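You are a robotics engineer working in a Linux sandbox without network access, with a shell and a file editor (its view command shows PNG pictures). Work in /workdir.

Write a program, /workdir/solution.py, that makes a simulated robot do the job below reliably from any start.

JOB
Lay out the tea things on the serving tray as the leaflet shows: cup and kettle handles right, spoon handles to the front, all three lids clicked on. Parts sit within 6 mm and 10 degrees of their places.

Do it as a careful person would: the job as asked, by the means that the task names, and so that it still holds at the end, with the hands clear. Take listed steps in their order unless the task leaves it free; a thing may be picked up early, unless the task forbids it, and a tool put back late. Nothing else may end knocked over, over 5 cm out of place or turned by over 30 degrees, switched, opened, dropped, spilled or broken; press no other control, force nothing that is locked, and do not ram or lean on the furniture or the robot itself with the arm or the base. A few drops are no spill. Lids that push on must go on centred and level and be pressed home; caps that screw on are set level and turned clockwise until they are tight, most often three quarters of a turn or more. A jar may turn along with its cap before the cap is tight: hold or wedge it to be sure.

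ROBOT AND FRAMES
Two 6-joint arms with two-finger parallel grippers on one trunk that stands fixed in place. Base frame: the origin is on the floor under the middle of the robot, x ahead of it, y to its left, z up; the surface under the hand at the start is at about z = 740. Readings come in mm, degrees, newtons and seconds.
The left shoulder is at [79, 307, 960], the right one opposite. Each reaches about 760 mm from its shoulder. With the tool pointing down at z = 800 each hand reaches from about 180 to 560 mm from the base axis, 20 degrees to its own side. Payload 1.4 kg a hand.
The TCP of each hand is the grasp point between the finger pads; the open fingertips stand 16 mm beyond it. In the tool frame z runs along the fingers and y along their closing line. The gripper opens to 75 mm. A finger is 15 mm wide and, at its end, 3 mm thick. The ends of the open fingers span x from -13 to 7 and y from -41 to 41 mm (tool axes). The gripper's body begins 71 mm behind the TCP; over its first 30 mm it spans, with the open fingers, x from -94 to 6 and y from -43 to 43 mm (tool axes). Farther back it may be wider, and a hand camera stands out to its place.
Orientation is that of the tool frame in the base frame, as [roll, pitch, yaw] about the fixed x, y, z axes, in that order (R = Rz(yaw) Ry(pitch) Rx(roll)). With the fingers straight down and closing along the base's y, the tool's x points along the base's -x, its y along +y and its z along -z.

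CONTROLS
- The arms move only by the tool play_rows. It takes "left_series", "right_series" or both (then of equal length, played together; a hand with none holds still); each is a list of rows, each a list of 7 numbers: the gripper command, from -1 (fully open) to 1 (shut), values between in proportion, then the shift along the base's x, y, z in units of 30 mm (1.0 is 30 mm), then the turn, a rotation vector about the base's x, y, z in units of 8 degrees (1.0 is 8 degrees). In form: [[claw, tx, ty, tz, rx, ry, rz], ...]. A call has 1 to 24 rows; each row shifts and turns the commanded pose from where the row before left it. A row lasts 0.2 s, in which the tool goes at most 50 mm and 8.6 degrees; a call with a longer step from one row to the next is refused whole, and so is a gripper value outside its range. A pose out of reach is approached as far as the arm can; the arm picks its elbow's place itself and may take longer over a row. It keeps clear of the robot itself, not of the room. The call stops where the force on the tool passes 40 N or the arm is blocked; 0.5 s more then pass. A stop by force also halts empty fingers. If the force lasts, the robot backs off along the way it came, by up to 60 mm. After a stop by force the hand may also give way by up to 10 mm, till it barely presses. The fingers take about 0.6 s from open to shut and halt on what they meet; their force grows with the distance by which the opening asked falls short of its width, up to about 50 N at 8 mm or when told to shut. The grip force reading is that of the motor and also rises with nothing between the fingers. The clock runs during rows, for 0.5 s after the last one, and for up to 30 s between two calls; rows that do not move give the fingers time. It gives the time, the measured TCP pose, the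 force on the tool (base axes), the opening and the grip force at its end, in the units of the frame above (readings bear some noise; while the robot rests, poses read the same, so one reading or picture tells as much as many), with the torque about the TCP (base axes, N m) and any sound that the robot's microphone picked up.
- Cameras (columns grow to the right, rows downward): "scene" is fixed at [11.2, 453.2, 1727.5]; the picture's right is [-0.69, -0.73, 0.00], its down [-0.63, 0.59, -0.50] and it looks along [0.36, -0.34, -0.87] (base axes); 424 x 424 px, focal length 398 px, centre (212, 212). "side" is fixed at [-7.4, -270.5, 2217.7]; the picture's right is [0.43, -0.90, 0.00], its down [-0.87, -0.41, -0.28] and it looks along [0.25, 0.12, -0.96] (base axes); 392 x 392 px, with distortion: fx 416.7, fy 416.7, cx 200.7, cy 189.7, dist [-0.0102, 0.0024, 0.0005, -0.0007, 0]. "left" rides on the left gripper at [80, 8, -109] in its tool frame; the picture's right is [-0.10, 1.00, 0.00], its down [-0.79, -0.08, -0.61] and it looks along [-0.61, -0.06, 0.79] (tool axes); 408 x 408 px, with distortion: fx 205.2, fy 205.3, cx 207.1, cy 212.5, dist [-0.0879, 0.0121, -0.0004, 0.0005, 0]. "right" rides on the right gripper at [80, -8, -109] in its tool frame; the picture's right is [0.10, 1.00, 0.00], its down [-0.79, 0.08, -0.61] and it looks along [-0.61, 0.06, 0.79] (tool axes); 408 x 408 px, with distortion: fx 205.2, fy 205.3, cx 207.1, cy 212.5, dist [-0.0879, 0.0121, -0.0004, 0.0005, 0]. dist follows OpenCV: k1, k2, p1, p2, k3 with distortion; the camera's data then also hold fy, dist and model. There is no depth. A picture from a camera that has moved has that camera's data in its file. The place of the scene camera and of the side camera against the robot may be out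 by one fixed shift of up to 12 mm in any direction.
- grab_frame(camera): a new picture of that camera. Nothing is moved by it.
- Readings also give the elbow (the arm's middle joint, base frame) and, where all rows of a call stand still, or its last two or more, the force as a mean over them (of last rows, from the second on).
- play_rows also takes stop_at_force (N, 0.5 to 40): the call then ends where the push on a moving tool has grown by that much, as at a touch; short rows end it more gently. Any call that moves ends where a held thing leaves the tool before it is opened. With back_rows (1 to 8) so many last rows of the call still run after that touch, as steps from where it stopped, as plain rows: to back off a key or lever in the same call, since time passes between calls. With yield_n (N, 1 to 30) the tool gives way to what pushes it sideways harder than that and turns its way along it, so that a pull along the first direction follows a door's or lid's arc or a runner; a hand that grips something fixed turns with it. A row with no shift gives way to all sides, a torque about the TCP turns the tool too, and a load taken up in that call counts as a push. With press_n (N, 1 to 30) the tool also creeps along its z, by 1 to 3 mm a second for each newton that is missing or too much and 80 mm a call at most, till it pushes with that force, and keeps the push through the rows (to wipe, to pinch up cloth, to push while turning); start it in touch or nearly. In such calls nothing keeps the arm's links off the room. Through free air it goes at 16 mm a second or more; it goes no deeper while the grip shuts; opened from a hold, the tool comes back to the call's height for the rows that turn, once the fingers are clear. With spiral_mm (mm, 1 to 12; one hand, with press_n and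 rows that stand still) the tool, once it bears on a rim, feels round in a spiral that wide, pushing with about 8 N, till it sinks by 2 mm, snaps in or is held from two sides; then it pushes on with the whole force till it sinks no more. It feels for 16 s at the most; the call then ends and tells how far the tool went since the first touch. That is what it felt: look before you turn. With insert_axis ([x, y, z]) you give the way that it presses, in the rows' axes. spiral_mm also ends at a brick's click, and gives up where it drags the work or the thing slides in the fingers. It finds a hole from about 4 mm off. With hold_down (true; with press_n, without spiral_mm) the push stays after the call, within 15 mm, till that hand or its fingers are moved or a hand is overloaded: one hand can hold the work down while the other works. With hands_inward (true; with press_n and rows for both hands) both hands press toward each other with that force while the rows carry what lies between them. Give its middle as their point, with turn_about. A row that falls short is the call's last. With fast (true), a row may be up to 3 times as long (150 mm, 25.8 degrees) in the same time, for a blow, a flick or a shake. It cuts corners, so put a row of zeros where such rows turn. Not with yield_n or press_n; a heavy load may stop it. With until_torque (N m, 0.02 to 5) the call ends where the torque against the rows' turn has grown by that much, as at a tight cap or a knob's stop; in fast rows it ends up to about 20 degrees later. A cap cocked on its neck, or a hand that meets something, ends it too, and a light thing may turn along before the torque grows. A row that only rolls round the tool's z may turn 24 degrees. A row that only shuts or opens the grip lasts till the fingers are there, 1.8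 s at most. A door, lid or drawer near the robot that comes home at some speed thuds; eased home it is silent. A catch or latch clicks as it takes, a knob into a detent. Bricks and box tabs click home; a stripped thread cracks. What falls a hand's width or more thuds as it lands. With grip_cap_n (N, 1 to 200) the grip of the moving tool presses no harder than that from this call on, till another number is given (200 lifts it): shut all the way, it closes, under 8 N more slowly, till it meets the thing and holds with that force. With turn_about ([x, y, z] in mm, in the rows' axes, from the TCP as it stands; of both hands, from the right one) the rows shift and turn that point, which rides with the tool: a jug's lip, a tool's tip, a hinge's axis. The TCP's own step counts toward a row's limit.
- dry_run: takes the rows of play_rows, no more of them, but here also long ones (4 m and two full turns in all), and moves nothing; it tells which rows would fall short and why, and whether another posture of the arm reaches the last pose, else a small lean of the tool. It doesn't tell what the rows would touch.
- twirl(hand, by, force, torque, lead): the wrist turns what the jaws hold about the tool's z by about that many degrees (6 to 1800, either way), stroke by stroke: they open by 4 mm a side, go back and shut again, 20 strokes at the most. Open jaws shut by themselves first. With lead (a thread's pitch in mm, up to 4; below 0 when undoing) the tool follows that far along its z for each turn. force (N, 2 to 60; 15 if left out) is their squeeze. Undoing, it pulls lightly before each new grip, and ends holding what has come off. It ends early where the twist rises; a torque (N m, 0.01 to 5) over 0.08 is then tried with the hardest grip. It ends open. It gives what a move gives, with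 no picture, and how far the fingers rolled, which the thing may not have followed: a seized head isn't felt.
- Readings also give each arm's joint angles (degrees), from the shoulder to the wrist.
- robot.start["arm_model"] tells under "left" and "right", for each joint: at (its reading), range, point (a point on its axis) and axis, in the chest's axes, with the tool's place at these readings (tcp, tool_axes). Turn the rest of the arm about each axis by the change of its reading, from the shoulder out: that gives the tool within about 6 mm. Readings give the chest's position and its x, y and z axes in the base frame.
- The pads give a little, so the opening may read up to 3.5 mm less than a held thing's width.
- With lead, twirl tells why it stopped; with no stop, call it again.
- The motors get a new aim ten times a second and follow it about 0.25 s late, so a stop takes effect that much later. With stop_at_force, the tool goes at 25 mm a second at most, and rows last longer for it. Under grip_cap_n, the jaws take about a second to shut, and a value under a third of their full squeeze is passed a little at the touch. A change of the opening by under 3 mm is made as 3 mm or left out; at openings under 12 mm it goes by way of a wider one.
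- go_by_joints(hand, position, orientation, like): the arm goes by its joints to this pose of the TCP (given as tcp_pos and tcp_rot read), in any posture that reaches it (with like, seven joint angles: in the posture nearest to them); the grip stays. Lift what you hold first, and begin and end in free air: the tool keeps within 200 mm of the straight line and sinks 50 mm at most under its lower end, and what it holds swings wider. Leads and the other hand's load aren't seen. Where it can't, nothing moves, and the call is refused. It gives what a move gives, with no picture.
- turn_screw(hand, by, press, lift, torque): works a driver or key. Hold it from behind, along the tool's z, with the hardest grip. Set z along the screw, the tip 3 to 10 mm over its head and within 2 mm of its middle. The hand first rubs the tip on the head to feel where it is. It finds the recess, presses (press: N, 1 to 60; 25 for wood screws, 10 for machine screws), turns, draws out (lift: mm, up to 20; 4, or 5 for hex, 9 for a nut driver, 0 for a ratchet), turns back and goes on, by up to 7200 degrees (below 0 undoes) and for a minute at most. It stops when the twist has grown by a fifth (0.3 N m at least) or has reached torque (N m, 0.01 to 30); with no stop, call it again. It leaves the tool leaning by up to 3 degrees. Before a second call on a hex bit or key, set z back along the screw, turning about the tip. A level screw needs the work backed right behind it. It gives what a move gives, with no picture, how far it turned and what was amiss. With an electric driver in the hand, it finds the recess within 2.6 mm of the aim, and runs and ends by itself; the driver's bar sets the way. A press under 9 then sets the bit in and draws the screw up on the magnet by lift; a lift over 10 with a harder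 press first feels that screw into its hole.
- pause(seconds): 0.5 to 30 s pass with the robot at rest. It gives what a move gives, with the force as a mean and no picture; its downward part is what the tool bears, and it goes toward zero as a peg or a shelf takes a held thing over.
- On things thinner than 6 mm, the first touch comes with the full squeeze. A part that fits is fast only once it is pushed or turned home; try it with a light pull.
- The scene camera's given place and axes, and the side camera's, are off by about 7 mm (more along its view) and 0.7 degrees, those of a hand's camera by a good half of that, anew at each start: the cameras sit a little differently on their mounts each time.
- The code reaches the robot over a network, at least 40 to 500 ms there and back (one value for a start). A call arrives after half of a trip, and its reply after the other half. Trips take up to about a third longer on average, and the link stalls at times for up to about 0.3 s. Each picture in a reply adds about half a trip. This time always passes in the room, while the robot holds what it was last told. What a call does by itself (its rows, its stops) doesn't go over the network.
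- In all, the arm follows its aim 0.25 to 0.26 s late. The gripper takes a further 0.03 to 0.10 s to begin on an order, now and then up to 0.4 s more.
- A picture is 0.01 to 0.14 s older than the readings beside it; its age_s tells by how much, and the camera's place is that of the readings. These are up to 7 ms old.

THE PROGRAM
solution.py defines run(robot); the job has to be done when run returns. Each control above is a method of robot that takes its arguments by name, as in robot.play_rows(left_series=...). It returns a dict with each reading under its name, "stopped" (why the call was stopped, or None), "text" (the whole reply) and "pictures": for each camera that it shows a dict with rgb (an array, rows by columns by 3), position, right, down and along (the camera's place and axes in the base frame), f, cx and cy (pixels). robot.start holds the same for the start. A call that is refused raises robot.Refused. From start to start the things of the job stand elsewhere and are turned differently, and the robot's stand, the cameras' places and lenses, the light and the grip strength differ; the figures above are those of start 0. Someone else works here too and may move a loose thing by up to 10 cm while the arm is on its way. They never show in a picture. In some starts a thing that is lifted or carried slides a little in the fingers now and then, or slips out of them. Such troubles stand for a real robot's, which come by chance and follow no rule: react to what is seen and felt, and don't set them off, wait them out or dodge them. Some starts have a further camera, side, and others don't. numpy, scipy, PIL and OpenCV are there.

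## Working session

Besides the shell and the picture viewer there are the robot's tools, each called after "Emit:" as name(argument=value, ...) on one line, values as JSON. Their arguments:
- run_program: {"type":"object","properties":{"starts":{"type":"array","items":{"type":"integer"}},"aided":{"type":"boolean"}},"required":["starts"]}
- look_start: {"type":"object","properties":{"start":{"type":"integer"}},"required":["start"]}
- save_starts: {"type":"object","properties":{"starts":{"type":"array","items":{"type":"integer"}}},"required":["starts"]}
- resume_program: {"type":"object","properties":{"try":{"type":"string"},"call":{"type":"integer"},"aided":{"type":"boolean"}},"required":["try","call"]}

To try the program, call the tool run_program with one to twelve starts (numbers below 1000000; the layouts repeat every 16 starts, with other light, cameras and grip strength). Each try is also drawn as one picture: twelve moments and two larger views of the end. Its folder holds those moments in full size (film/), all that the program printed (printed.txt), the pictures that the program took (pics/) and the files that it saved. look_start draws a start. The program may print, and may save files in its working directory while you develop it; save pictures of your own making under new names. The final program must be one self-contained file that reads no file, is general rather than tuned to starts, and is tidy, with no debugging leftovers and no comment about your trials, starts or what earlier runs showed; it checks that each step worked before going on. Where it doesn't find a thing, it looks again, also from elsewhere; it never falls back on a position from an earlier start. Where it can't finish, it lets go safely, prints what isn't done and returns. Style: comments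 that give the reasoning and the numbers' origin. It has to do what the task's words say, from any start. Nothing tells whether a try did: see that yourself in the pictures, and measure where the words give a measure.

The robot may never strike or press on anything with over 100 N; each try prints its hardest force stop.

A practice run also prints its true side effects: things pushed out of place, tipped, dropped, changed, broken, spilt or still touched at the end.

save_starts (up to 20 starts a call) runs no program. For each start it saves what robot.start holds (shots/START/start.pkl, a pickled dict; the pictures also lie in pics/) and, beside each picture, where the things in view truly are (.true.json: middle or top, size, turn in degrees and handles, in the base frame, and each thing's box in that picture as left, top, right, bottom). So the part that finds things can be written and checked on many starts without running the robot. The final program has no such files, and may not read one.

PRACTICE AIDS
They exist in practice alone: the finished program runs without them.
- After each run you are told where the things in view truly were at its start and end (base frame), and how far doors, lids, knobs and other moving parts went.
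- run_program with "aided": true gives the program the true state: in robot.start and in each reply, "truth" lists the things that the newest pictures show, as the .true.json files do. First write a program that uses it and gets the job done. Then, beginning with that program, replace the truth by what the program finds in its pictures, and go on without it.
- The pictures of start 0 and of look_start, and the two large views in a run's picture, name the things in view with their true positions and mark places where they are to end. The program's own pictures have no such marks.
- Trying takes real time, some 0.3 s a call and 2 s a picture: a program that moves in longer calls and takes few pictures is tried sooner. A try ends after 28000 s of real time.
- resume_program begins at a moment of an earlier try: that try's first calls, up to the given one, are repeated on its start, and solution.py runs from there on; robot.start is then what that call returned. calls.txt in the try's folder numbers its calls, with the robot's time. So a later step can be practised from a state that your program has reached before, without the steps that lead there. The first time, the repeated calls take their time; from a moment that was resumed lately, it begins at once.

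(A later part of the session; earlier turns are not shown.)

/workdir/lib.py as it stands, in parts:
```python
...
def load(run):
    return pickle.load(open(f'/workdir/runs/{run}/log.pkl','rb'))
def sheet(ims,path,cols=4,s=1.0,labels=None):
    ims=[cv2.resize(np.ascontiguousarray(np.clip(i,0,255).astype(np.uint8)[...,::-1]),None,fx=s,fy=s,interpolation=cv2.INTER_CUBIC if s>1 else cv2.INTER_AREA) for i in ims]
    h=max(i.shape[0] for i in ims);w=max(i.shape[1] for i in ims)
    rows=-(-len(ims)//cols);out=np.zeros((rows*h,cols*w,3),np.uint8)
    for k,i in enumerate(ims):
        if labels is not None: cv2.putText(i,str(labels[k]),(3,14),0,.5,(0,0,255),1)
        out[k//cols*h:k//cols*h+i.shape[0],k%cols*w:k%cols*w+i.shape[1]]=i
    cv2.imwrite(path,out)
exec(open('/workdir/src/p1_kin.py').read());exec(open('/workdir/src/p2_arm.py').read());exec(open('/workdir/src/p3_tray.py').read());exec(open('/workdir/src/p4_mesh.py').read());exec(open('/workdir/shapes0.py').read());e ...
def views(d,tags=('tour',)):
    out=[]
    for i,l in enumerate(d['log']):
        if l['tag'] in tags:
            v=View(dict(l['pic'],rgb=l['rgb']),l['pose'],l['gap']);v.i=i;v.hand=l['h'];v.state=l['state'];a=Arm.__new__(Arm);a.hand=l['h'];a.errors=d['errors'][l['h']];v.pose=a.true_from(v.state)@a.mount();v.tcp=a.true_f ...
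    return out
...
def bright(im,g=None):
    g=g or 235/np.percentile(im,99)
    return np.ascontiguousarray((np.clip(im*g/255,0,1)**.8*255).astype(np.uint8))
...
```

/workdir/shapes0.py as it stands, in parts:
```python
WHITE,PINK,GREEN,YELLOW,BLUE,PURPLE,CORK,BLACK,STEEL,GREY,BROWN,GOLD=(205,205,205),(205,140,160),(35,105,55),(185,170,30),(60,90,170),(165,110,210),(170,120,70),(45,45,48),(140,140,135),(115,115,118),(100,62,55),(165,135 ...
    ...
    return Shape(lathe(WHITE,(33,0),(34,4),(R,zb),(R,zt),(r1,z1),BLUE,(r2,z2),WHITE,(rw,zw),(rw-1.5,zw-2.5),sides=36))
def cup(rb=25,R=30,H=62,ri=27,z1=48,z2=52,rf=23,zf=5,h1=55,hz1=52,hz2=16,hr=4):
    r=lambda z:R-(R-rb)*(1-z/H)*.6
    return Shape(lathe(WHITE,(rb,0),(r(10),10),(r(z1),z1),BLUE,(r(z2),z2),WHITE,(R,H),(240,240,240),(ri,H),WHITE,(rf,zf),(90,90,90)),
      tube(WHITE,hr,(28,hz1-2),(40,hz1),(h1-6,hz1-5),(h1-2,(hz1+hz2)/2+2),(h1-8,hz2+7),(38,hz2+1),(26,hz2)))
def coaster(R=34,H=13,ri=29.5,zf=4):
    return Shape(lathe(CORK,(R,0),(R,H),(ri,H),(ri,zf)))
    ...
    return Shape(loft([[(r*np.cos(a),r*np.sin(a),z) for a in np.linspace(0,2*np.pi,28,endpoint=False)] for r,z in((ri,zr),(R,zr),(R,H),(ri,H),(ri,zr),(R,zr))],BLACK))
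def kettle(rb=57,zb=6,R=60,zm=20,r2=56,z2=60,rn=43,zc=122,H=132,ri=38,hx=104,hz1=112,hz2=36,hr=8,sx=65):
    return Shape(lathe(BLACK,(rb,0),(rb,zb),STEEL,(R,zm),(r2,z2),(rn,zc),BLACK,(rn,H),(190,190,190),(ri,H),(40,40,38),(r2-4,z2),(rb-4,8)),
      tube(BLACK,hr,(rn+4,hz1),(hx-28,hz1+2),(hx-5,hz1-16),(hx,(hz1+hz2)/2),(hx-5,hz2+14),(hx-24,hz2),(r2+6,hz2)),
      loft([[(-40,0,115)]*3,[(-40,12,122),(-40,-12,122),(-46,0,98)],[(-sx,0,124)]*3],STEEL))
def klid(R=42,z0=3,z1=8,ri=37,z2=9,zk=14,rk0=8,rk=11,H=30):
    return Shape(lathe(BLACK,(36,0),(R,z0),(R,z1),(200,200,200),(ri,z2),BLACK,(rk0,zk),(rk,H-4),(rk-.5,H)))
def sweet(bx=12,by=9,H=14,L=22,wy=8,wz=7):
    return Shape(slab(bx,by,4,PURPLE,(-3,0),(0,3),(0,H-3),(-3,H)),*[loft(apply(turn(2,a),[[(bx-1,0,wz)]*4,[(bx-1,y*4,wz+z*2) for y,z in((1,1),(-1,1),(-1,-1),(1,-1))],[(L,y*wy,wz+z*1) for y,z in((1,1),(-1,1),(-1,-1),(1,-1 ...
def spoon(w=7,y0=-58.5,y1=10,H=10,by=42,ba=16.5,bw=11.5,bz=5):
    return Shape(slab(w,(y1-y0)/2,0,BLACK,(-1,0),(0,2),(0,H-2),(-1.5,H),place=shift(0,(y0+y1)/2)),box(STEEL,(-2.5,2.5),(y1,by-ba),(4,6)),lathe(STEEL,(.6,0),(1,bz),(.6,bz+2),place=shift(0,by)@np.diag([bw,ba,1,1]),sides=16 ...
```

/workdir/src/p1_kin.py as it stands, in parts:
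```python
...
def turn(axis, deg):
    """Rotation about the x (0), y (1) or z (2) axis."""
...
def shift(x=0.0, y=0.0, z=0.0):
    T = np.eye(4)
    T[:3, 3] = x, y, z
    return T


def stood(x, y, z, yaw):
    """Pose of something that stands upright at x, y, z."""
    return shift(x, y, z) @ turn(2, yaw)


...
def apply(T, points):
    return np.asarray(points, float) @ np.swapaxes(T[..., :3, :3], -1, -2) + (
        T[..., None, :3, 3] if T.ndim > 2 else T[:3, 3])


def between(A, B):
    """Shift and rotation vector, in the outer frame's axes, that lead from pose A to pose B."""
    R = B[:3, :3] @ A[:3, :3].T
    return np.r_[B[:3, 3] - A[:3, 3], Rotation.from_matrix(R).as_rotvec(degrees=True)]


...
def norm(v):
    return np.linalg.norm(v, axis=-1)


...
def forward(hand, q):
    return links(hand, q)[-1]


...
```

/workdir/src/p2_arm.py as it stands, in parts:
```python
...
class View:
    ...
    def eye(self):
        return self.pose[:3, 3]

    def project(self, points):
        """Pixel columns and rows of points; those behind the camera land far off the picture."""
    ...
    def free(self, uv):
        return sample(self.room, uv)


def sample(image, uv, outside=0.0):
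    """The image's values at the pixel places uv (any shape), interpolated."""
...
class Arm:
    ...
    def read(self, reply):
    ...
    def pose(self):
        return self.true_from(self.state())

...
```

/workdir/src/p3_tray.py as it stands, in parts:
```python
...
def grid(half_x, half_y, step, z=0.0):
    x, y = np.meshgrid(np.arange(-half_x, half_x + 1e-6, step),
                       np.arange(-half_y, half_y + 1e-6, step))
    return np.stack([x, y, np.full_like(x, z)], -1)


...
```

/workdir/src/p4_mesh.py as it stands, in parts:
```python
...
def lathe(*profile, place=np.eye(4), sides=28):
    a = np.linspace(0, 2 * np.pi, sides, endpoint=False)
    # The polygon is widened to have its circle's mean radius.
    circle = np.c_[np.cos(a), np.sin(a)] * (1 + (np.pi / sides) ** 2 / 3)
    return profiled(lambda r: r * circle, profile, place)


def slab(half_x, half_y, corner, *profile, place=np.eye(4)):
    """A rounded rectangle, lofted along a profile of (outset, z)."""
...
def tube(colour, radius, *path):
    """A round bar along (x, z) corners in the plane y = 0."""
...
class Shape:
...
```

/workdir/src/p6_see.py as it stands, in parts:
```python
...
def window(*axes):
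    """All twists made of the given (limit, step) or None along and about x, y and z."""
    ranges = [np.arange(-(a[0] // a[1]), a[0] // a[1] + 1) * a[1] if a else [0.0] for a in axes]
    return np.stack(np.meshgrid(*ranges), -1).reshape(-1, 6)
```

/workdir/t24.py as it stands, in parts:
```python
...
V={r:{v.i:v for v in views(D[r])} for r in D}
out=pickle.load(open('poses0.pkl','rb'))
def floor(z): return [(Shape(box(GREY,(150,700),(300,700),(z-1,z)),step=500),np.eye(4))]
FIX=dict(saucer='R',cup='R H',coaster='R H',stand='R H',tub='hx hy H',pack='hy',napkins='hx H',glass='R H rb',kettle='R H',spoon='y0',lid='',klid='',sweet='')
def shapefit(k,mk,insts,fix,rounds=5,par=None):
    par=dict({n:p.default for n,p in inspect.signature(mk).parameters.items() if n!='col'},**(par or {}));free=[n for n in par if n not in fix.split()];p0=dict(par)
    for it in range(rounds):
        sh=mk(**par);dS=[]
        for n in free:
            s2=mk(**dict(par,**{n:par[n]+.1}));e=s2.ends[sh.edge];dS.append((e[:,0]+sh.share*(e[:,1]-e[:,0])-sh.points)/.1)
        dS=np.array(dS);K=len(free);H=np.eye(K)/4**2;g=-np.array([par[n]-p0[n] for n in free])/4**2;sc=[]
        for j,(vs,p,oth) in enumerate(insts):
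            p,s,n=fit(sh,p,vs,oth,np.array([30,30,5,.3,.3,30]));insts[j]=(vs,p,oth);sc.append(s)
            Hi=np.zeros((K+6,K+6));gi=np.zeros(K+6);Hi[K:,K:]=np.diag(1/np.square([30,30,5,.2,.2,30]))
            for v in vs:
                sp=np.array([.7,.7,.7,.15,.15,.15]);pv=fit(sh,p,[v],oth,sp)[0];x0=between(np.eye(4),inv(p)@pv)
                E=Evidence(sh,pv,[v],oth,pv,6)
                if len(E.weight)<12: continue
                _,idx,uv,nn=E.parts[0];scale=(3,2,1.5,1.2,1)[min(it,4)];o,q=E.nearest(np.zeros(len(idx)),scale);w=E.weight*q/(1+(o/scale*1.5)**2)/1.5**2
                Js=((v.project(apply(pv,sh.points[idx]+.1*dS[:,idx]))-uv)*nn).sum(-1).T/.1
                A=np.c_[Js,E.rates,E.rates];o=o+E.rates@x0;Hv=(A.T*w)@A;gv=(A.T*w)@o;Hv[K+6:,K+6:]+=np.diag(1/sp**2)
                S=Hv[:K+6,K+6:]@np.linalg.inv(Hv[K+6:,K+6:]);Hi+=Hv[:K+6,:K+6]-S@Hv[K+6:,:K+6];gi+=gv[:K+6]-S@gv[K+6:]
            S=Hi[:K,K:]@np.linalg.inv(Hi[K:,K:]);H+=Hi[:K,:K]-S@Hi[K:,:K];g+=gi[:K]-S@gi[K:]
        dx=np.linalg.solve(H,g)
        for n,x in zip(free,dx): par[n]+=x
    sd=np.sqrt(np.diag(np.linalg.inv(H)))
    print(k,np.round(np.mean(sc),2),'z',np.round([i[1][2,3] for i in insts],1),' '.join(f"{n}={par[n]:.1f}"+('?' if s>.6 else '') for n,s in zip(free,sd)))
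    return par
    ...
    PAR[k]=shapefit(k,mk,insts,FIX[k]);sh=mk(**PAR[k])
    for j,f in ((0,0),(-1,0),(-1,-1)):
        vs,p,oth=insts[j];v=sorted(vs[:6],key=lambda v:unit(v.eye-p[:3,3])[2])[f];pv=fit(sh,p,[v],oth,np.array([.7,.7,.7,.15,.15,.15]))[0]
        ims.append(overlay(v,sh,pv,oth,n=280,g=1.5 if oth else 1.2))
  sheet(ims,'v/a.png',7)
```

Emit:
run_program(starts=[1], aided=true)

```text
start 1: the program ran to its end; ended at 119 s after 113 calls; force stops 0; side effects: none; picture: runs/009_start1/film.png
truly, at the start (base frame, mm): serving tray middle [314.0, 40.0, 749.0], turned -94.0 degrees; small guest kettle middle [431.0, 469.0, 810.0], turned -85.0 degrees; small fluted glass middle [256.0, 509.0, 790.0], turned -85.0 degrees; banded napkin pack middle [282.0, 401.0, 777.0], turned 5.0 degrees; rimmed cork coaster middle [372.0, -513.0, 746.0], turned -16.0 degrees; round napkin stand middle [743.0, -384.0, 768.0], turned 135.0 degrees; blue-rimmed saucer middle [213.0, -304.0, 748.0], turned -82.0 degrees; blue-banded cup middle [356.0, -265.0, 771.0], turned -160.0 degrees; black-handled spoon middle [530.0, -42.0, 745.0], turned 6.0 degrees; blue-rimmed saucer middle [208.0, -453.0, 748.0], turned -85.0 degrees; blue-banded cup middle [370.0, -371.0, 771.0], turned 170.0 degrees; black-handled spoon middle [587.0, -33.0, 745.0], turned -3.0 degrees; pink tea tub middle [611.0, -286.0, 760.0], turned 111.0 degrees; tea bag pack middle [615.0, -168.0, 757.0], turned -132.0 degrees; pink sugar tub middle [478.0, -295.0, 760.0], turned -91.0 degrees; sugar sachet pack middle [745.0, -191.0, 757.0], turned 84.0 degrees
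truly, at the end (base frame, mm): serving tray middle [314.0, 40.0, 749.0], turned -94.0 degrees; small guest kettle middle [431.0, 469.0, 810.0], turned -85.0 degrees; small fluted glass middle [256.0, 509.0, 790.0], turned -85.0 degrees; banded napkin pack middle [282.0, 401.0, 777.0], turned 5.0 degrees; rimmed cork coaster middle [372.0, -513.0, 746.0], turned -16.0 degrees; round napkin stand middle [743.0, -384.0, 768.0], turned 135.0 degrees; blue-rimmed saucer middle [213.0, -304.0, 748.0], turned -82.0 degrees; blue-banded cup middle [356.0, -265.0, 771.0], turned -160.0 degrees; black-handled spoon middle [530.0, -42.0, 745.0], turned 6.0 degrees; blue-rimmed saucer middle [208.0, -453.0, 748.0], turned -85.0 degrees; blue-banded cup middle [370.0, -371.0, 771.0], turned 170.0 degrees; black-handled spoon middle [587.0, -33.0, 745.0], turned -3.0 degrees; pink tea tub middle [611.0, -286.0, 760.0], turned 111.0 degrees; tea bag pack middle [615.0, -168.0, 757.0], turned -132.0 degrees; pink sugar tub middle [478.0, -295.0, 760.0], turned -91.0 degrees; sugar sachet pack middle [745.0, -191.0, 757.0], turned 84.0 degrees
```

```bash
cd /workdir; python3 - <<'E'
import pickle,numpy as np
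log,txt=pickle.load(open('runs/009_start1/log.pkl','rb'))
np.set_printoptions(precision=2,suppress=True,linewidth=200,formatter={'float':lambda x:f'{x:5.2f}'})
for k,(tag,aim,q,qf,t,f,text) in enumerate(log):
    if tag=='go': q0=qf;print(q)
    if tag!='ramp' or k%2==0: print(f'{tag:6}',qf-q0,aim-qf)
print(log[-1][-1]);print(txt[0][:300])
for z,y,t in txt[1:]: print(z,y,t[:130].replace('\n',' '))
E
```

```text
[20.20 15.40 15.70 -30.90 -0.90 -0.90]
go     [ 0.00  0.00  0.00  0.00  0.00  0.00] [ 0.30 -1.40  0.40 -0.47  0.30  1.64]
pause  [ 0.08 -0.06  0.10 -0.46 -0.00  0.98] [ 0.22 -1.34  0.29 -0.02  0.30  0.66]
pause  [ 0.07 -0.07  0.11 -0.46 -0.00  0.97] [ 0.23 -1.33  0.28 -0.02  0.30  0.67]
pause  [ 0.07 -0.09  0.14 -0.46 -0.00  0.97] [ 0.23 -1.31  0.26 -0.01  0.30  0.67]
low    [-2.28 -1.35 -1.58 -2.49 -1.79 -1.27] [-0.18 -1.28 -0.75 -0.47 -0.71 -0.29]
ramp   [-1.93 -1.19 -1.59 -2.43 -1.87 -1.12] [ 0.52 -0.39  0.32  0.53  0.42  0.61]
ramp   [-1.62 -1.26 -1.28 -2.29 -1.74 -0.82] [ 0.51 -0.02  0.30  0.69  0.58  0.60]
ramp   [-1.26 -1.23 -1.21 -1.72 -1.59 -0.46] [ 0.45  0.25  0.53  0.42  0.74  0.55]
ramp   [-0.98 -1.20 -0.77 -1.51 -1.26 -0.18] [ 0.47  0.52  0.39  0.50  0.71  0.57]
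ramp   [-0.65 -1.18 -0.60 -1.11 -0.94  0.05] [ 0.44  0.80  0.52  0.40  0.69  0.64]
ramp   [-0.33 -0.98 -0.41 -0.81 -0.62  0.37] [ 0.42  0.90  0.63  0.41  0.67  0.62]
ramp   [ 0.14 -0.73  0.13 -0.51 -0.21  0.74] [ 0.25  0.95  0.39  0.40  0.55  0.55]
ramp   [ 0.31 -0.47  0.54 -0.18 -0.00  0.91] [ 0.38  0.99  0.28  0.38  0.65  0.68]
ramp   [ 0.54 -0.30  0.72  0.06  0.29  1.34] [ 0.45  1.12  0.40  0.43  0.66  0.55]
ramp   [ 0.94  0.21  0.89  0.39  0.48  1.44] [ 0.34  0.91  0.54  0.41  0.77  0.75]
ramp   [ 1.37  0.22  1.39  0.58  0.94  2.07] [ 0.22  1.20  0.34  0.51  0.60  0.42]
ramp   [ 1.48  0.76  1.52  1.01  1.11  2.27] [ 0.41  0.96  0.51  0.38  0.74  0.52]
ramp   [ 1.58  0.69  1.85  0.96  1.49  2.48] [-0.34  0.38 -0.48 -0.21 -0.29 -0.34]
ramp   [ 1.04  0.74  1.50  0.85  1.01  2.24] [-0.40 -0.27 -0.73 -0.71 -0.42 -0.70]
ramp   [ 0.46  0.64  1.14  0.01  0.67  1.65] [-0.42 -0.77 -0.97 -0.46 -0.67 -0.72]
ramp   [-0.11  0.31  0.63 -0.55  0.09  1.09] [-0.45 -1.04 -1.05 -0.50 -0.70 -0.75]
ramp   [-0.69 -0.40  0.05 -1.36 -0.42  0.31] [-0.47 -0.93 -1.08 -0.30 -0.79 -0.57]
ramp   [-1.30 -0.88 -0.54 -1.86 -0.96 -0.20] [-0.46 -1.05 -1.09 -0.40 -0.85 -0.67]
pause  [-1.64 -1.23 -0.87 -2.16 -1.41 -0.64] [-0.42 -1.00 -1.06 -0.40 -0.70 -0.52]
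pause  [-1.66 -1.19 -0.99 -2.07 -1.41 -0.66] [-0.40 -1.04 -0.94 -0.48 -0.70 -0.51]
dither [-1.41 -1.78 -0.07 -2.51 -1.11 -0.61] [ 0.05  0.25 -0.56  0.06  0.00 -0.25]
dither [-1.21 -2.08  0.69 -2.87 -0.82 -0.81] [ 0.05  0.05 -0.51  0.12  0.01 -0.15]
[-4.20 32.30  2.10 -74.00 -2.30 -2.80]
go     [ 0.00  0.00  0.00  0.00  0.00  0.00] [ 0.10  1.37 -1.62 -1.15 -0.69 -0.61]
pause  [-0.01  0.02 -0.26 -0.56 -0.15  0.03] [ 0.11  1.35 -1.36 -0.59 -0.55 -0.63]
pause  [-0.01  0.04 -0.29 -0.55 -0.15  0.03] [ 0.10  1.33 -1.33 -0.60 -0.55 -0.63]
pause  [-0.02  0.08 -0.37 -0.50 -0.15  0.02] [ 0.12  1.29 -1.25 -0.64 -0.54 -0.63]
low    [-2.26 -1.06 -1.70 -2.35 -1.80 -1.73] [-0.22 -1.38 -1.12 -0.75 -0.82 -0.71]
ramp   [-1.82 -1.04 -1.57 -2.41 -1.69 -1.64] [ 0.39 -0.35 -0.20  0.36  0.12  0.24]
ramp   [-1.65 -1.03 -1.59 -2.40 -1.71 -1.66] [ 0.52 -0.06  0.12  0.65  0.44  0.57]
ramp   [-1.23 -1.02 -1.55 -2.26 -1.50 -1.38] [ 0.40  0.23  0.38  0.81  0.53  0.58]
ramp   [-0.88 -1.03 -0.99 -1.93 -1.12 -1.11] [ 0.35  0.54  0.12  0.78  0.45  0.62]
ramp   [-0.65 -0.95 -0.79 -1.72 -0.86 -0.90] [ 0.41  0.76  0.22  0.88  0.49  0.71]
ramp   [-0.43 -0.91 -0.69 -1.17 -0.76 -0.57] [ 0.49  1.01  0.42  0.62  0.69  0.67]
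ramp   [-0.20 -0.88 -0.05 -1.25 -0.64 -0.28] [ 0.57  1.29  0.07  1.00  0.87  0.69]
ramp   [ 0.30 -0.69  0.16 -0.67 -0.19 -0.10] [ 0.37  1.40  0.16  0.72  0.72  0.81]
ramp   [ 0.65 -0.07  0.25  0.10  0.36  0.41] [ 0.32  1.07  0.38  0.25  0.46  0.60]
ramp   [ 0.97 -0.14  0.75 -0.04  0.78  0.65] [ 0.29  1.44  0.18  0.70  0.35  0.65]
ramp   [ 1.16  0.24  0.99  0.33  0.86  0.92] [ 0.41  1.36  0.24  0.62  0.57  0.68]
ramp   [ 1.54  0.50  1.13  0.43  1.21  1.21] [ 0.33  1.41  0.40  0.82  0.52  0.69]
ramp   [ 1.37  0.62  1.44  0.61  1.20  1.31] [-0.15  0.64 -0.56 -0.00 -0.13 -0.05]
ramp   [ 0.96  0.52  1.41  0.43  1.13  1.23] [-0.35  0.14 -1.13 -0.42 -0.65 -0.57]
ramp   [ 0.31  0.44  1.14 -0.30  0.56  0.82] [-0.29 -0.38 -1.46 -0.29 -0.68 -0.76]
ramp   [-0.25  0.40 -0.03 -0.47  0.02  0.27] [-0.33 -0.94 -0.89 -0.72 -0.74 -0.82]
ramp   [-0.98  0.36 -0.28 -0.74 -0.88 -0.49] [-0.20 -1.50 -1.24 -1.06 -0.45 -0.65]
ramp   [-1.47 -0.34 -0.63 -1.87 -1.27 -0.89] [-0.31 -1.40 -1.49 -0.53 -0.65 -0.85]
pause  [-1.75 -0.57 -1.16 -1.99 -1.54 -1.69] [-0.34 -1.47 -1.26 -0.71 -0.68 -0.36]
pause  [-1.81 -0.52 -1.33 -1.86 -1.58 -1.73] [-0.28 -1.52 -1.09 -0.83 -0.64 -0.31]
dither [-1.51 -0.45 -0.76 -2.25 -1.07 -1.97] [ 0.03 -0.40 -0.16 -0.05 -0.15  0.03]
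dither [-1.18 -0.80  0.35 -2.53 -0.81 -2.21] [ 0.00 -0.04 -0.67 -0.06 -0.01 -0.03]
t: 116.1
left_tcp_pos: [318.5, 93.6, 953.3]
left_tcp_rot: [-179.4, -0.2, 179.4]
left_contact_force: [0.0, -0.8, -0.1]
left_torque: [0.01, -0.01, 0.0]
left_finger_gap: 75.1
left_grip_force: 0.0
left_joint angles: [34.1, 20.8, 0.0, 86.0, 73.0, 89.4, 33.4]
left_elbow: [154.1, 236.0, 1206.9]
right_tcp_pos: [583.5, -344.1, 892.1]
right_tcp_rot: [-178.5, 42.8, -178.5]
right_contact_force: [-0.1, 0.3, -1.3]
right_torque: [-0.05, 0.03, 0.02]
right_finger_gap: 75.1
right_grip_force: 0.0
right_joint angles: [-5.4, 31.4, 0.0, 92.5, 13.3, 86.8, -5.1]
right_elbow: [216.8, -315.0, 1184.9]
right joints allow a turn about the tool's z of: [120.0, -110.0]
chest position: [0.1, -0.1, 960.1]
chest axes: [[1.0, 0.0, 0.0], [0.0, 1.0, 0.0], [0.0, 0.0, 1.0]]
right hand would fall short: row 1 (row 1: the arm would meet the robot's body; short by 29.0 mm and 0.0 degrees; no clear posture reaches the last pose from here; it does with the tool turned by [-8.0, 10.0, -8.0] degrees about the base axes)
960 -250 right hand would fall short: row 14, 15 (row 14: the arm would meet the robot's body; short by 5.0 mm and 0.0 degrees; no clear po
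960 -450 every row is in reach
960 -520 every row is in reach
900 -250 right hand would fall short: row 9, 10, 11, 12, 13, 14, 15 (row 9: the arm would meet the robot's body; short by 13.0 mm and 0.0 d
900 -450 every row is in reach
900 -520 every row is in reach
860 -250 right hand would fall short: row 6, 7, 8, 9, 10, 11, 12, 13, 14, 15 (row 6: the arm would meet the robot's body; short by 5.0 mm a
860 -450 right hand would fall short: row 11, 12, 13, 14, 15 (row 11: the arm would meet the robot's body; short by 12.0 mm and 0.0 degrees
860 -520 every row is in reach
820 -250 right hand would fall short: row 6, 7, 8, 9, 10, 11, 12, 13, 14, 15 (row 6: the arm would meet the robot's body; short by 9.0 mm a
820 -450 right hand would fall short: row 11, 12, 13, 14, 15 (row 11: the arm would meet the robot's body; short by 12.0 mm and 0.0 degrees
820 -520 every row is in reach
780 -250 right hand would fall short: row 9, 10, 11, 12, 13, 14, 15 (row 9: the arm would meet the robot's body; short by 12.0 mm and 0.0 d
780 -450 right hand would fall short: row 11, 12, 13, 14, 15 (row 11: the arm would meet the robot's body; short by 12.0 mm and 0.0 degrees
780 -520 every row is in reach
```

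```bash
cd /workdir; OMP_NUM_THREADS=1 python3 - <<'E'
from lib import *
log,txt=pickle.load(open('runs/009_start1/log.pkl','rb'))
np.set_printoptions(precision=2,suppress=True,linewidth=200,formatter={'float':lambda x:f'{x:5.2f}'})
q=np.array([l[2] for l in log]);qf=np.array([l[3] for l in log]);aim=np.array([l[1] for l in log])
print((q-qf).std(0),(q-qf).mean(0))
print(np.array([between(forward('right',a),forward('right',b)) for a,b in zip(q,qf)]).std(0))
for k in list(range(0,5))+list(range(14,30))+list(range(40,46)): print(log[k][0].ljust(6),q[k]-q[0],aim[k]-q[k],aim[k]-qf[k],log[k][5])
d=load('006_start7')
e=np.array([between(forward(l['h'],l['state'][0]),l['state'][2]) for l in d['log']]);print(e.std(0),e.mean(0))
E
```

```text
[ 0.04  0.05  0.06  0.06  0.04  0.04] [-0.00 -0.00  0.01 -0.01  0.00  0.00]
[ 0.23  0.27  0.26  0.04  0.06  0.05]
go     [ 0.00  0.00  0.00  0.00  0.00  0.00] [ 0.36 -1.27  0.32 -0.42  0.30  1.70] [ 0.30 -1.40  0.40 -0.47  0.30  1.64] [ 4.40  0.50  0.30]
pause  [ 0.10  0.00  0.10 -0.40  0.00  1.00] [ 0.26 -1.27  0.22 -0.02  0.30  0.70] [ 0.22 -1.34  0.29 -0.02  0.30  0.66] [ 4.16  1.33  0.23]
pause  [ 0.10  0.00  0.10 -0.40  0.00  1.00] [ 0.26 -1.27  0.22 -0.02  0.30  0.70] [ 0.23 -1.33  0.28 -0.02  0.30  0.67] [ 4.12  1.22 -0.08]
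pause  [ 0.10  0.00  0.10 -0.40  0.00  1.00] [ 0.26 -1.27  0.22 -0.02  0.30  0.70] [ 0.23 -1.31  0.26 -0.01  0.30  0.67] [ 3.63  1.45  0.34]
low    [-2.20 -1.20 -1.70 -2.40 -1.80 -1.20] [-0.20 -1.30 -0.70 -0.50 -0.70 -0.30] [-0.18 -1.28 -0.75 -0.47 -0.71 -0.29] [ 0.40  0.70 -1.70]
ramp   [-0.60 -1.00 -0.70 -1.00 -0.90  0.10] [ 0.45  0.75  0.55  0.35  0.65  0.65] [ 0.44  0.80  0.52  0.40  0.69  0.64] [ 0.60  0.00  1.50]
ramp   [-0.30 -1.00 -0.40 -0.90 -0.70  0.20] [ 0.30  0.90  0.40  0.40  0.60  0.70] [ 0.31  0.94  0.45  0.39  0.63  0.71] [ 0.90 -0.50  1.60]
ramp   [-0.30 -0.90 -0.40 -0.80 -0.70  0.40] [ 0.45  0.95  0.55  0.45  0.75  0.65] [ 0.42  0.90  0.63  0.41  0.67  0.62] [ 0.00 -0.30  2.10]
ramp   [ 0.00 -0.60 -0.20 -0.50 -0.50  0.40] [ 0.30  0.80  0.50  0.30  0.70  0.80] [ 0.30  0.79  0.49  0.31  0.71  0.70] [-0.60 -1.60  1.60]
ramp   [ 0.20 -0.60  0.10 -0.40 -0.20  0.80] [ 0.25  0.95  0.35  0.35  0.55  0.55] [ 0.25  0.95  0.39  0.40  0.55  0.55] [ 0.40 -1.30  0.90]
ramp   [ 0.40 -0.60  0.40 -0.40  0.00  0.90] [ 0.20  1.10  0.20  0.50  0.50  0.60] [ 0.21  1.13  0.20  0.57  0.50  0.71] [ 0.40 -0.70  2.00]
ramp   [ 0.40 -0.40  0.50 -0.20  0.00  1.00] [ 0.35  1.05  0.25  0.45  0.65  0.65] [ 0.38  0.99  0.28  0.38  0.65  0.68] [ 1.00 -0.10  0.60]
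ramp   [ 0.60 -0.30  0.60 -0.20  0.20  1.40] [ 0.30  1.10  0.30  0.60  0.60  0.40] [ 0.34  1.04  0.36  0.51  0.60  0.44] [ 0.20 -1.20  2.00]
ramp   [ 0.60 -0.20  0.70  0.10  0.30  1.40] [ 0.45  1.15  0.35  0.45  0.65  0.55] [ 0.45  1.12  0.40  0.43  0.66  0.55] [-0.10 -1.30  2.80]
ramp   [ 0.80 -0.20  0.80  0.20  0.40  1.50] [ 0.40  1.30  0.40  0.50  0.70  0.60] [ 0.41  1.30  0.41  0.50  0.71  0.61] [-0.80  0.10  2.10]
ramp   [ 1.00  0.30  0.80  0.40  0.50  1.50] [ 0.35  0.95  0.55  0.45  0.75  0.75] [ 0.34  0.91  0.54  0.41  0.77  0.75] [ 0.40 -1.30  0.80]
ramp   [ 1.40  0.30  1.00  0.50  0.90  2.00] [ 0.10  1.10  0.50  0.50  0.50  0.40] [ 0.06  1.09  0.44  0.47  0.54  0.36] [ 0.10 -0.30  1.00]
ramp   [ 1.40  0.40  1.30  0.60  0.90  2.10] [ 0.25  1.15  0.35  0.55  0.65  0.45] [ 0.22  1.20  0.34  0.51  0.60  0.42] [-0.20 -1.30  1.90]
ramp   [ 1.50  0.90  1.40  1.00  1.00  2.10] [ 0.30  0.80  0.40  0.30  0.70  0.60] [ 0.27  0.84  0.38  0.27  0.68  0.57] [-0.80 -1.20  1.70]
ramp   [ 1.50  0.90  1.40  1.10  1.10  2.30] [ 0.45  0.95  0.55  0.35  0.75  0.55] [ 0.41  0.96  0.51  0.38  0.74  0.52] [ 0.60 -0.30  1.90]
ramp   [ 2.00  0.90  1.70  1.20  1.50  2.50] [ 0.10  1.10  0.40  0.40  0.50  0.50] [ 0.11  0.98  0.50  0.40  0.51  0.51] [ 0.10 -0.60  1.50]
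ramp   [-1.20 -0.70 -0.70 -1.80 -1.00 -0.10] [-0.50 -1.10 -1.00 -0.40 -0.80 -0.70] [-0.46 -1.05 -1.09 -0.40 -0.85 -0.67] [-0.10  0.50 -2.70]
ramp   [-1.60 -1.10 -0.90 -2.10 -1.30 -0.50] [-0.40 -1.00 -1.10 -0.40 -0.80 -0.60] [-0.44 -1.04 -1.06 -0.45 -0.81 -0.64] [ 0.50  1.30 -3.00]
pause  [-1.60 -1.10 -1.00 -2.10 -1.40 -0.50] [-0.40 -1.00 -1.00 -0.40 -0.70 -0.60] [-0.42 -1.00 -1.06 -0.40 -0.70 -0.52] [ 0.01  0.68 -2.06]
pause  [-1.60 -1.10 -1.00 -2.10 -1.40 -0.50] [-0.40 -1.00 -1.00 -0.40 -0.70 -0.60] [-0.40 -1.04 -0.94 -0.48 -0.70 -0.51] [ 0.01  0.68 -2.17]
dither [-1.40 -1.60 -0.20 -2.40 -1.10 -0.60] [ 0.10  0.20 -0.50  0.00  0.00 -0.20] [ 0.05  0.25 -0.56  0.06  0.00 -0.25] [-2.70 -0.10 -0.90]
dither [-1.10 -1.90  0.60 -2.90 -0.80 -0.70] [ 0.00  0.00 -0.50  0.20  0.00 -0.20] [ 0.05  0.05 -0.51  0.12  0.01 -0.15] [ 2.20  0.70  0.40]
[ 0.30  0.34  0.41  0.04  0.05  0.05] [ 0.39 -0.24 -0.01  0.06  0.03 -0.04]
```

```bash
cd /workdir; cat > t27.py <<'E'
from lib import *
d=load('006_start5');V={v.i:v for v in views(d,('tour','cal','hand'))}
ims=[]
def rect(v,T,hx,hy,step):
    g=grid(hx,hy,step)[::-1];w=apply(T,g.reshape(-1,3)).reshape(g.shape);uv=v.project(w)
    im=bright(sample(v.rgb,uv)*(v.free(uv)>0)[...,None],1.4)
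    for x in range(-int(hx//50)*50,int(hx)+1,50):
        for y in range(-int(hy//50)*50,int(hy)+1,50): cv2.circle(im,(int((x+hx)/step),int((hy-y)/step)),2 if x or y else 4,(255,0,0),-1)
    return im
for i in (116,126,122): ims.append(rect(V[i],stood(440,475,805,-6),230,170,.8))
# leaflet plane by photo-consistency
c=[v for v in V.values() if v.hand=='left']
best_=[]
g=grid(180,120,6).reshape(-1,3)+(0,140,0)
for x in range(600,680,4):
  for yaw in range(-8,9,2):
    for lean in (24,26,28,30,32):
        T=stood(x,50,738,yaw-90)@turn(0,90-lean);w=apply(T,g);A=[]
        for v in c:
            uv=v.project(w);A.append(np.where((v.free(uv)>3)&((w-v.eye)@v.pose[:3,2]>50),sample(v.lab,uv)[:,1],np.nan))
        best_.append((np.nanmean(np.nanvar(A,0)),x,yaw,lean))
print(sorted(best_)[:4]);_,x,yaw,lean=min(best_)
T=stood(x,50,738,yaw-90)@turn(0,90-lean)@shift(0,150,0)
c.sort(key=lambda v:-(v.free(v.project(apply(T,grid(210,150,10).reshape(-1,3))))>0).mean()/norm(v.eye-T[:3,3]))
for v in c[:3]: ims.append(rect(v,T,230,170,.8));print(v.i)
sheet(ims,'v/a.png',3)
E
OMP_NUM_THREADS=1 python3 t27.py 2>&1 | grep -v -i warn
```

```text
  best_.append((np.nanmean(np.nanvar(A,0)),x,yaw,lean))
[(np.float32(2.845362), 628, -2, 30), (np.float32(2.9020233), 632, 0, 30), (np.float32(3.5394785), 624, -2, 32), (np.float32(3.63177), 636, 0, 28)]
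99
107
29
```

View /workdir/v/a.png

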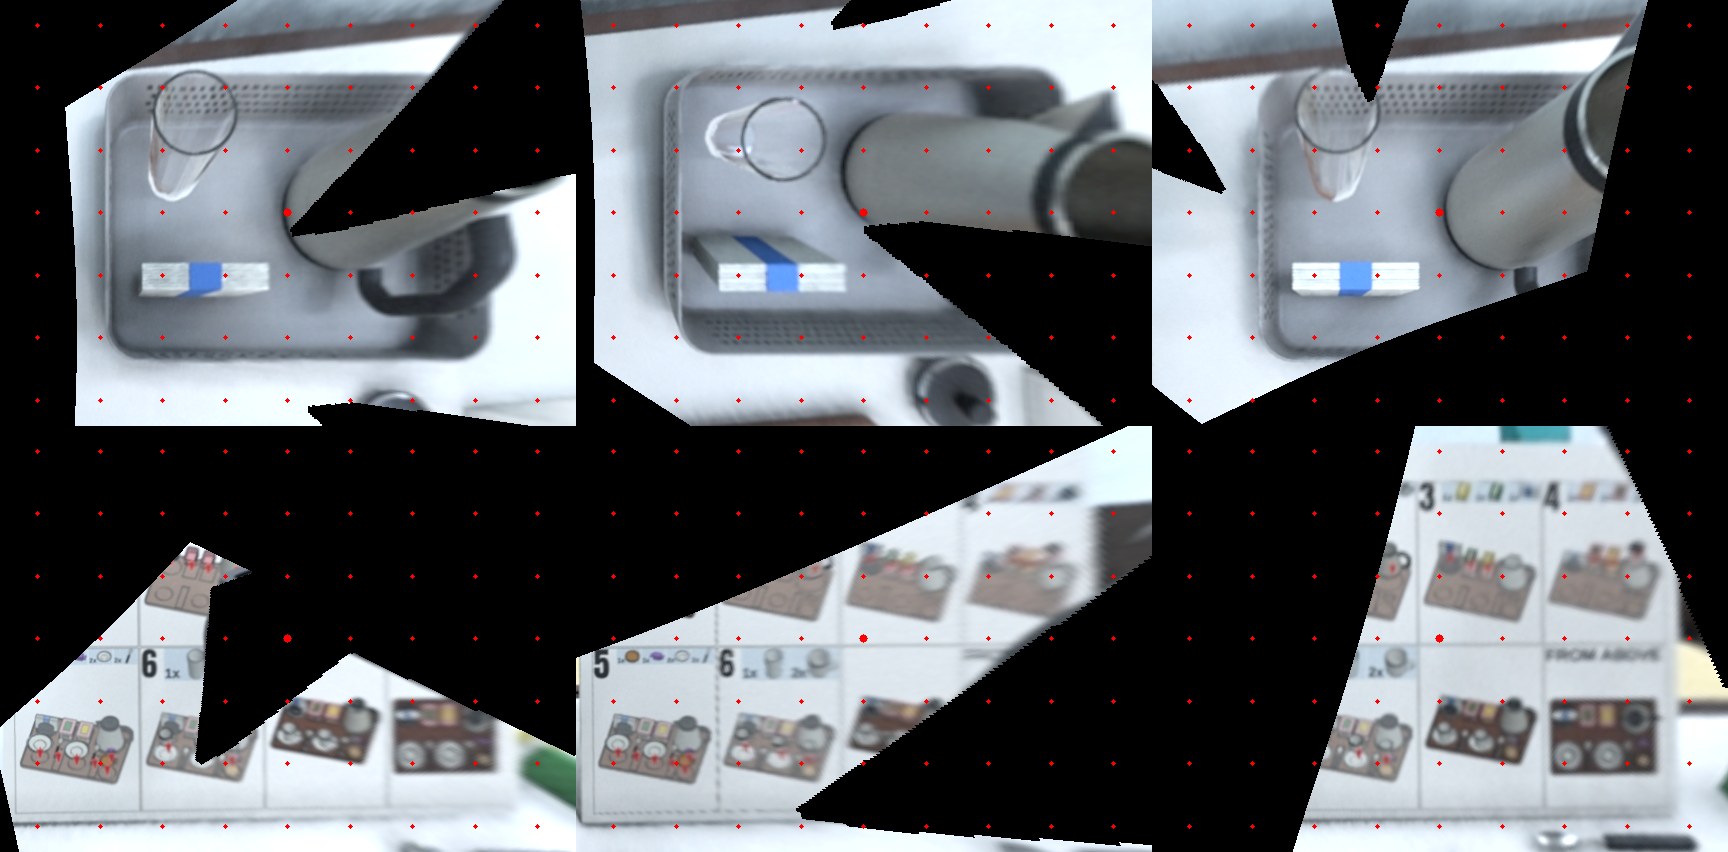

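```bash
cd /workdir; python3 - <<'E'
s=open('shapes0.py').read()
a=s.index('def cup(');b=s.index('def coaster')
s=s[:a]+'''def cup(rb=25,r1=28,zb=4,R=30,H=62,ri=27.6,z1=50,z2=55,r2=29.5,rf=26,zf=7,h1=53,hz1=52.8,hz2=18.4,hr=3.8):
    return Shape(lathe(WHITE,(rb,0),(r1,zb),(r2,z1),BLUE,(r2,z2),WHITE,(R,H),(240,240,240),(ri,H),WHITE,(rf,zf),(90,90,90)),
      tube(WHITE,hr,(28,hz1-2),(40,hz1),(h1-5,hz1-5),(h1,(hz1+hz2)/2+2),(h1-6,hz2+7),(38,hz2+1),(26,hz2)))
'''+s[b:]
s=s.replace("def klid(R=42,z0=3,z1=8,ri=37,z2=9,zk=14,rk0=8,rk=11,H=30):","def klid(R=40,z0=4,z1=8,ri=35.5,z2=10,zk=15,rk0=8,rk=11.8,H=30):")
s=s.replace("def sweet(bx=12,by=9,H=14,L=22,wy=8,wz=7):","def sweet(bx=12,by=9,H=13,L=21,wy=8,wz=6.5):")
s=s.replace("def spoon(w=7,y0=-58.5,y1=10,H=10,by=42,ba=16.5,bw=11.5,bz=5):","def spoon(w=6.5,y0=-58.5,y1=6,H=10,by=42,ba=16.5,bw=11.5,bz=6):")
s=s.replace("def kettle(rb=57,zb=6,R=60,zm=20,r2=56,z2=60,rn=43,zc=122,H=132,ri=38,hx=104,hz1=112,hz2=36,hr=8,sx=65):","def kettle(rb=58,zb=7,R=60,zm=14,r2=58,z2=40,rn=40.6,zc=122,H=132,ri=37,hx=101.6,hz1=117,hz2=34.5,hr=8.8,sx=65):")
s+='''
def basket(hx=155,hy=115,H=65,c=28,w=5,ins=10):
    return Shape(slab(hx,hy,c,GREY,(-ins,0),(0,H),(150,150,150),(-w,H),GREY,(-ins-4,4)),step=7)
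'''
open('shapes0.py','w').write(s)
s=open('t24.py').read()
s=s.replace("FIX=dict(","out['basket']=[(r,[v.i for v in V[r].values() if v.hand=='left' and v.eye[1]>300][::2],p@shift(75,50,-3.5),False) for r,ii,p,o in out['napkins']]\nout['sweet']=out['sweet'][:2]\nFIX=dict(basket='',")
s=s.replace("Hi[K:,K:]=np.diag(1/np.square([30,30,5,.2,.2,30]))","Hi[K:,K:]=np.diag(1/np.square([30,30,.15,.2,.2,30]));gi[K+2]=((741.8 if oth else 737.9)-p[2,3])/.15**2")
s=s.replace("p,s,n=fit(sh,p,vs,oth,np.array([30,30,5,.3,.3,30]));","p[2,3]=741.8 if oth else 737.9;p,s,n=fit(sh,p,vs,oth,np.array([30,30,.3,.3,.3,30]),window=window((6,2),(6,2),None,None,None,(2,2)));")
s=s.replace("stand='R H'","stand='R'").replace("kettle='R H'","kettle='R'").replace("cup='R H'","cup='R'").replace("tub='hx hy H'","tub='hy'")
s=s.replace("for j,f in ((0,0),(-1,0),(-1,-1)):","for j,f in ((0,0),(-1,0)):").replace("'v/a.png',7","'v/a.png',6").replace("n=280","n=320")
open('t24.py','w').write(s)
E
OMP_NUM_THREADS=1 python3 t24.py basket saucer cup stand tub kettle klid sweet spoon lid coaster glass
```

```text
basket 0.35 z [738.2 738.3 738. ] hx=156.6 hy=116.6 H=62.4 c=25.7 w=1.6 ins=9.6
saucer 0.63 z [737.7 738.  737.7 737.7 738.  738.3] zt=17.0 zb=16.7? r1=52.8 z1=16.7 r2=50.0 z2=15.5 rw=27.6 zw=8.1
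cup 0.44 z [737.7 737.7 737.5 737.6 737.2 737.6] rb=25.0? r1=27.0 zb=-0.9? H=62.5 ri=27.6 z1=51.0 z2=55.6 r2=30.0 rf=26.0 zf=11.7 h1=51.0 hz1=53.8 hz2=20.4 hr=3.7
stand 0.61 z [737.8 738.5 737.9] hb=6.6 a=35.9 b=29.9 H=55.8 yi=14.6 yo=15.6
tub 0.36 z [737.  737.4 737.1] hx=25.7 c=8.7 H=40.0 w=2.8 lx=14.8 ly=24.6 z1=12.3 z2=25.8
kettle 0.6 z [741.5 741.8 742.9] rb=59.7 zb=8.6 zm=10.1? r2=58.7 z2=31.7? rn=40.8 zc=121.8 H=131.5 ri=37.2 hx=101.7 hz1=117.5 hz2=34.6 hr=8.8 sx=66.3?
klid 0.64 z [738.1 737.6 738.4] R=38.9 z0=3.3 z1=12.3 ri=35.0 z2=11.7 zk=13.9? rk0=8.9 rk=12.2 H=31.3
sweet 0.38 z [737.9 737.8] bx=11.2 by=8.1 H=14.9? L=20.3 wy=8.5 wz=7.1
spoon 0.51 z [738.  737.9 738.  738.  737.6 737.9] w=5.6 y1=4.9 H=11.4 by=41.6 ba=17.4 bw=14.1 bz=4.9
lid 0.53 z [737.9 738.4 738. ] hx=29.5 hy=43.2 H=11.2 lx=14.7 ly=25.5
coaster 0.58 z [738.1 738.  737.7] ri=29.8 zf=1.1
glass 0.77 z [741.8 742.3 742.2] ri=27.4 zr=91.8
```

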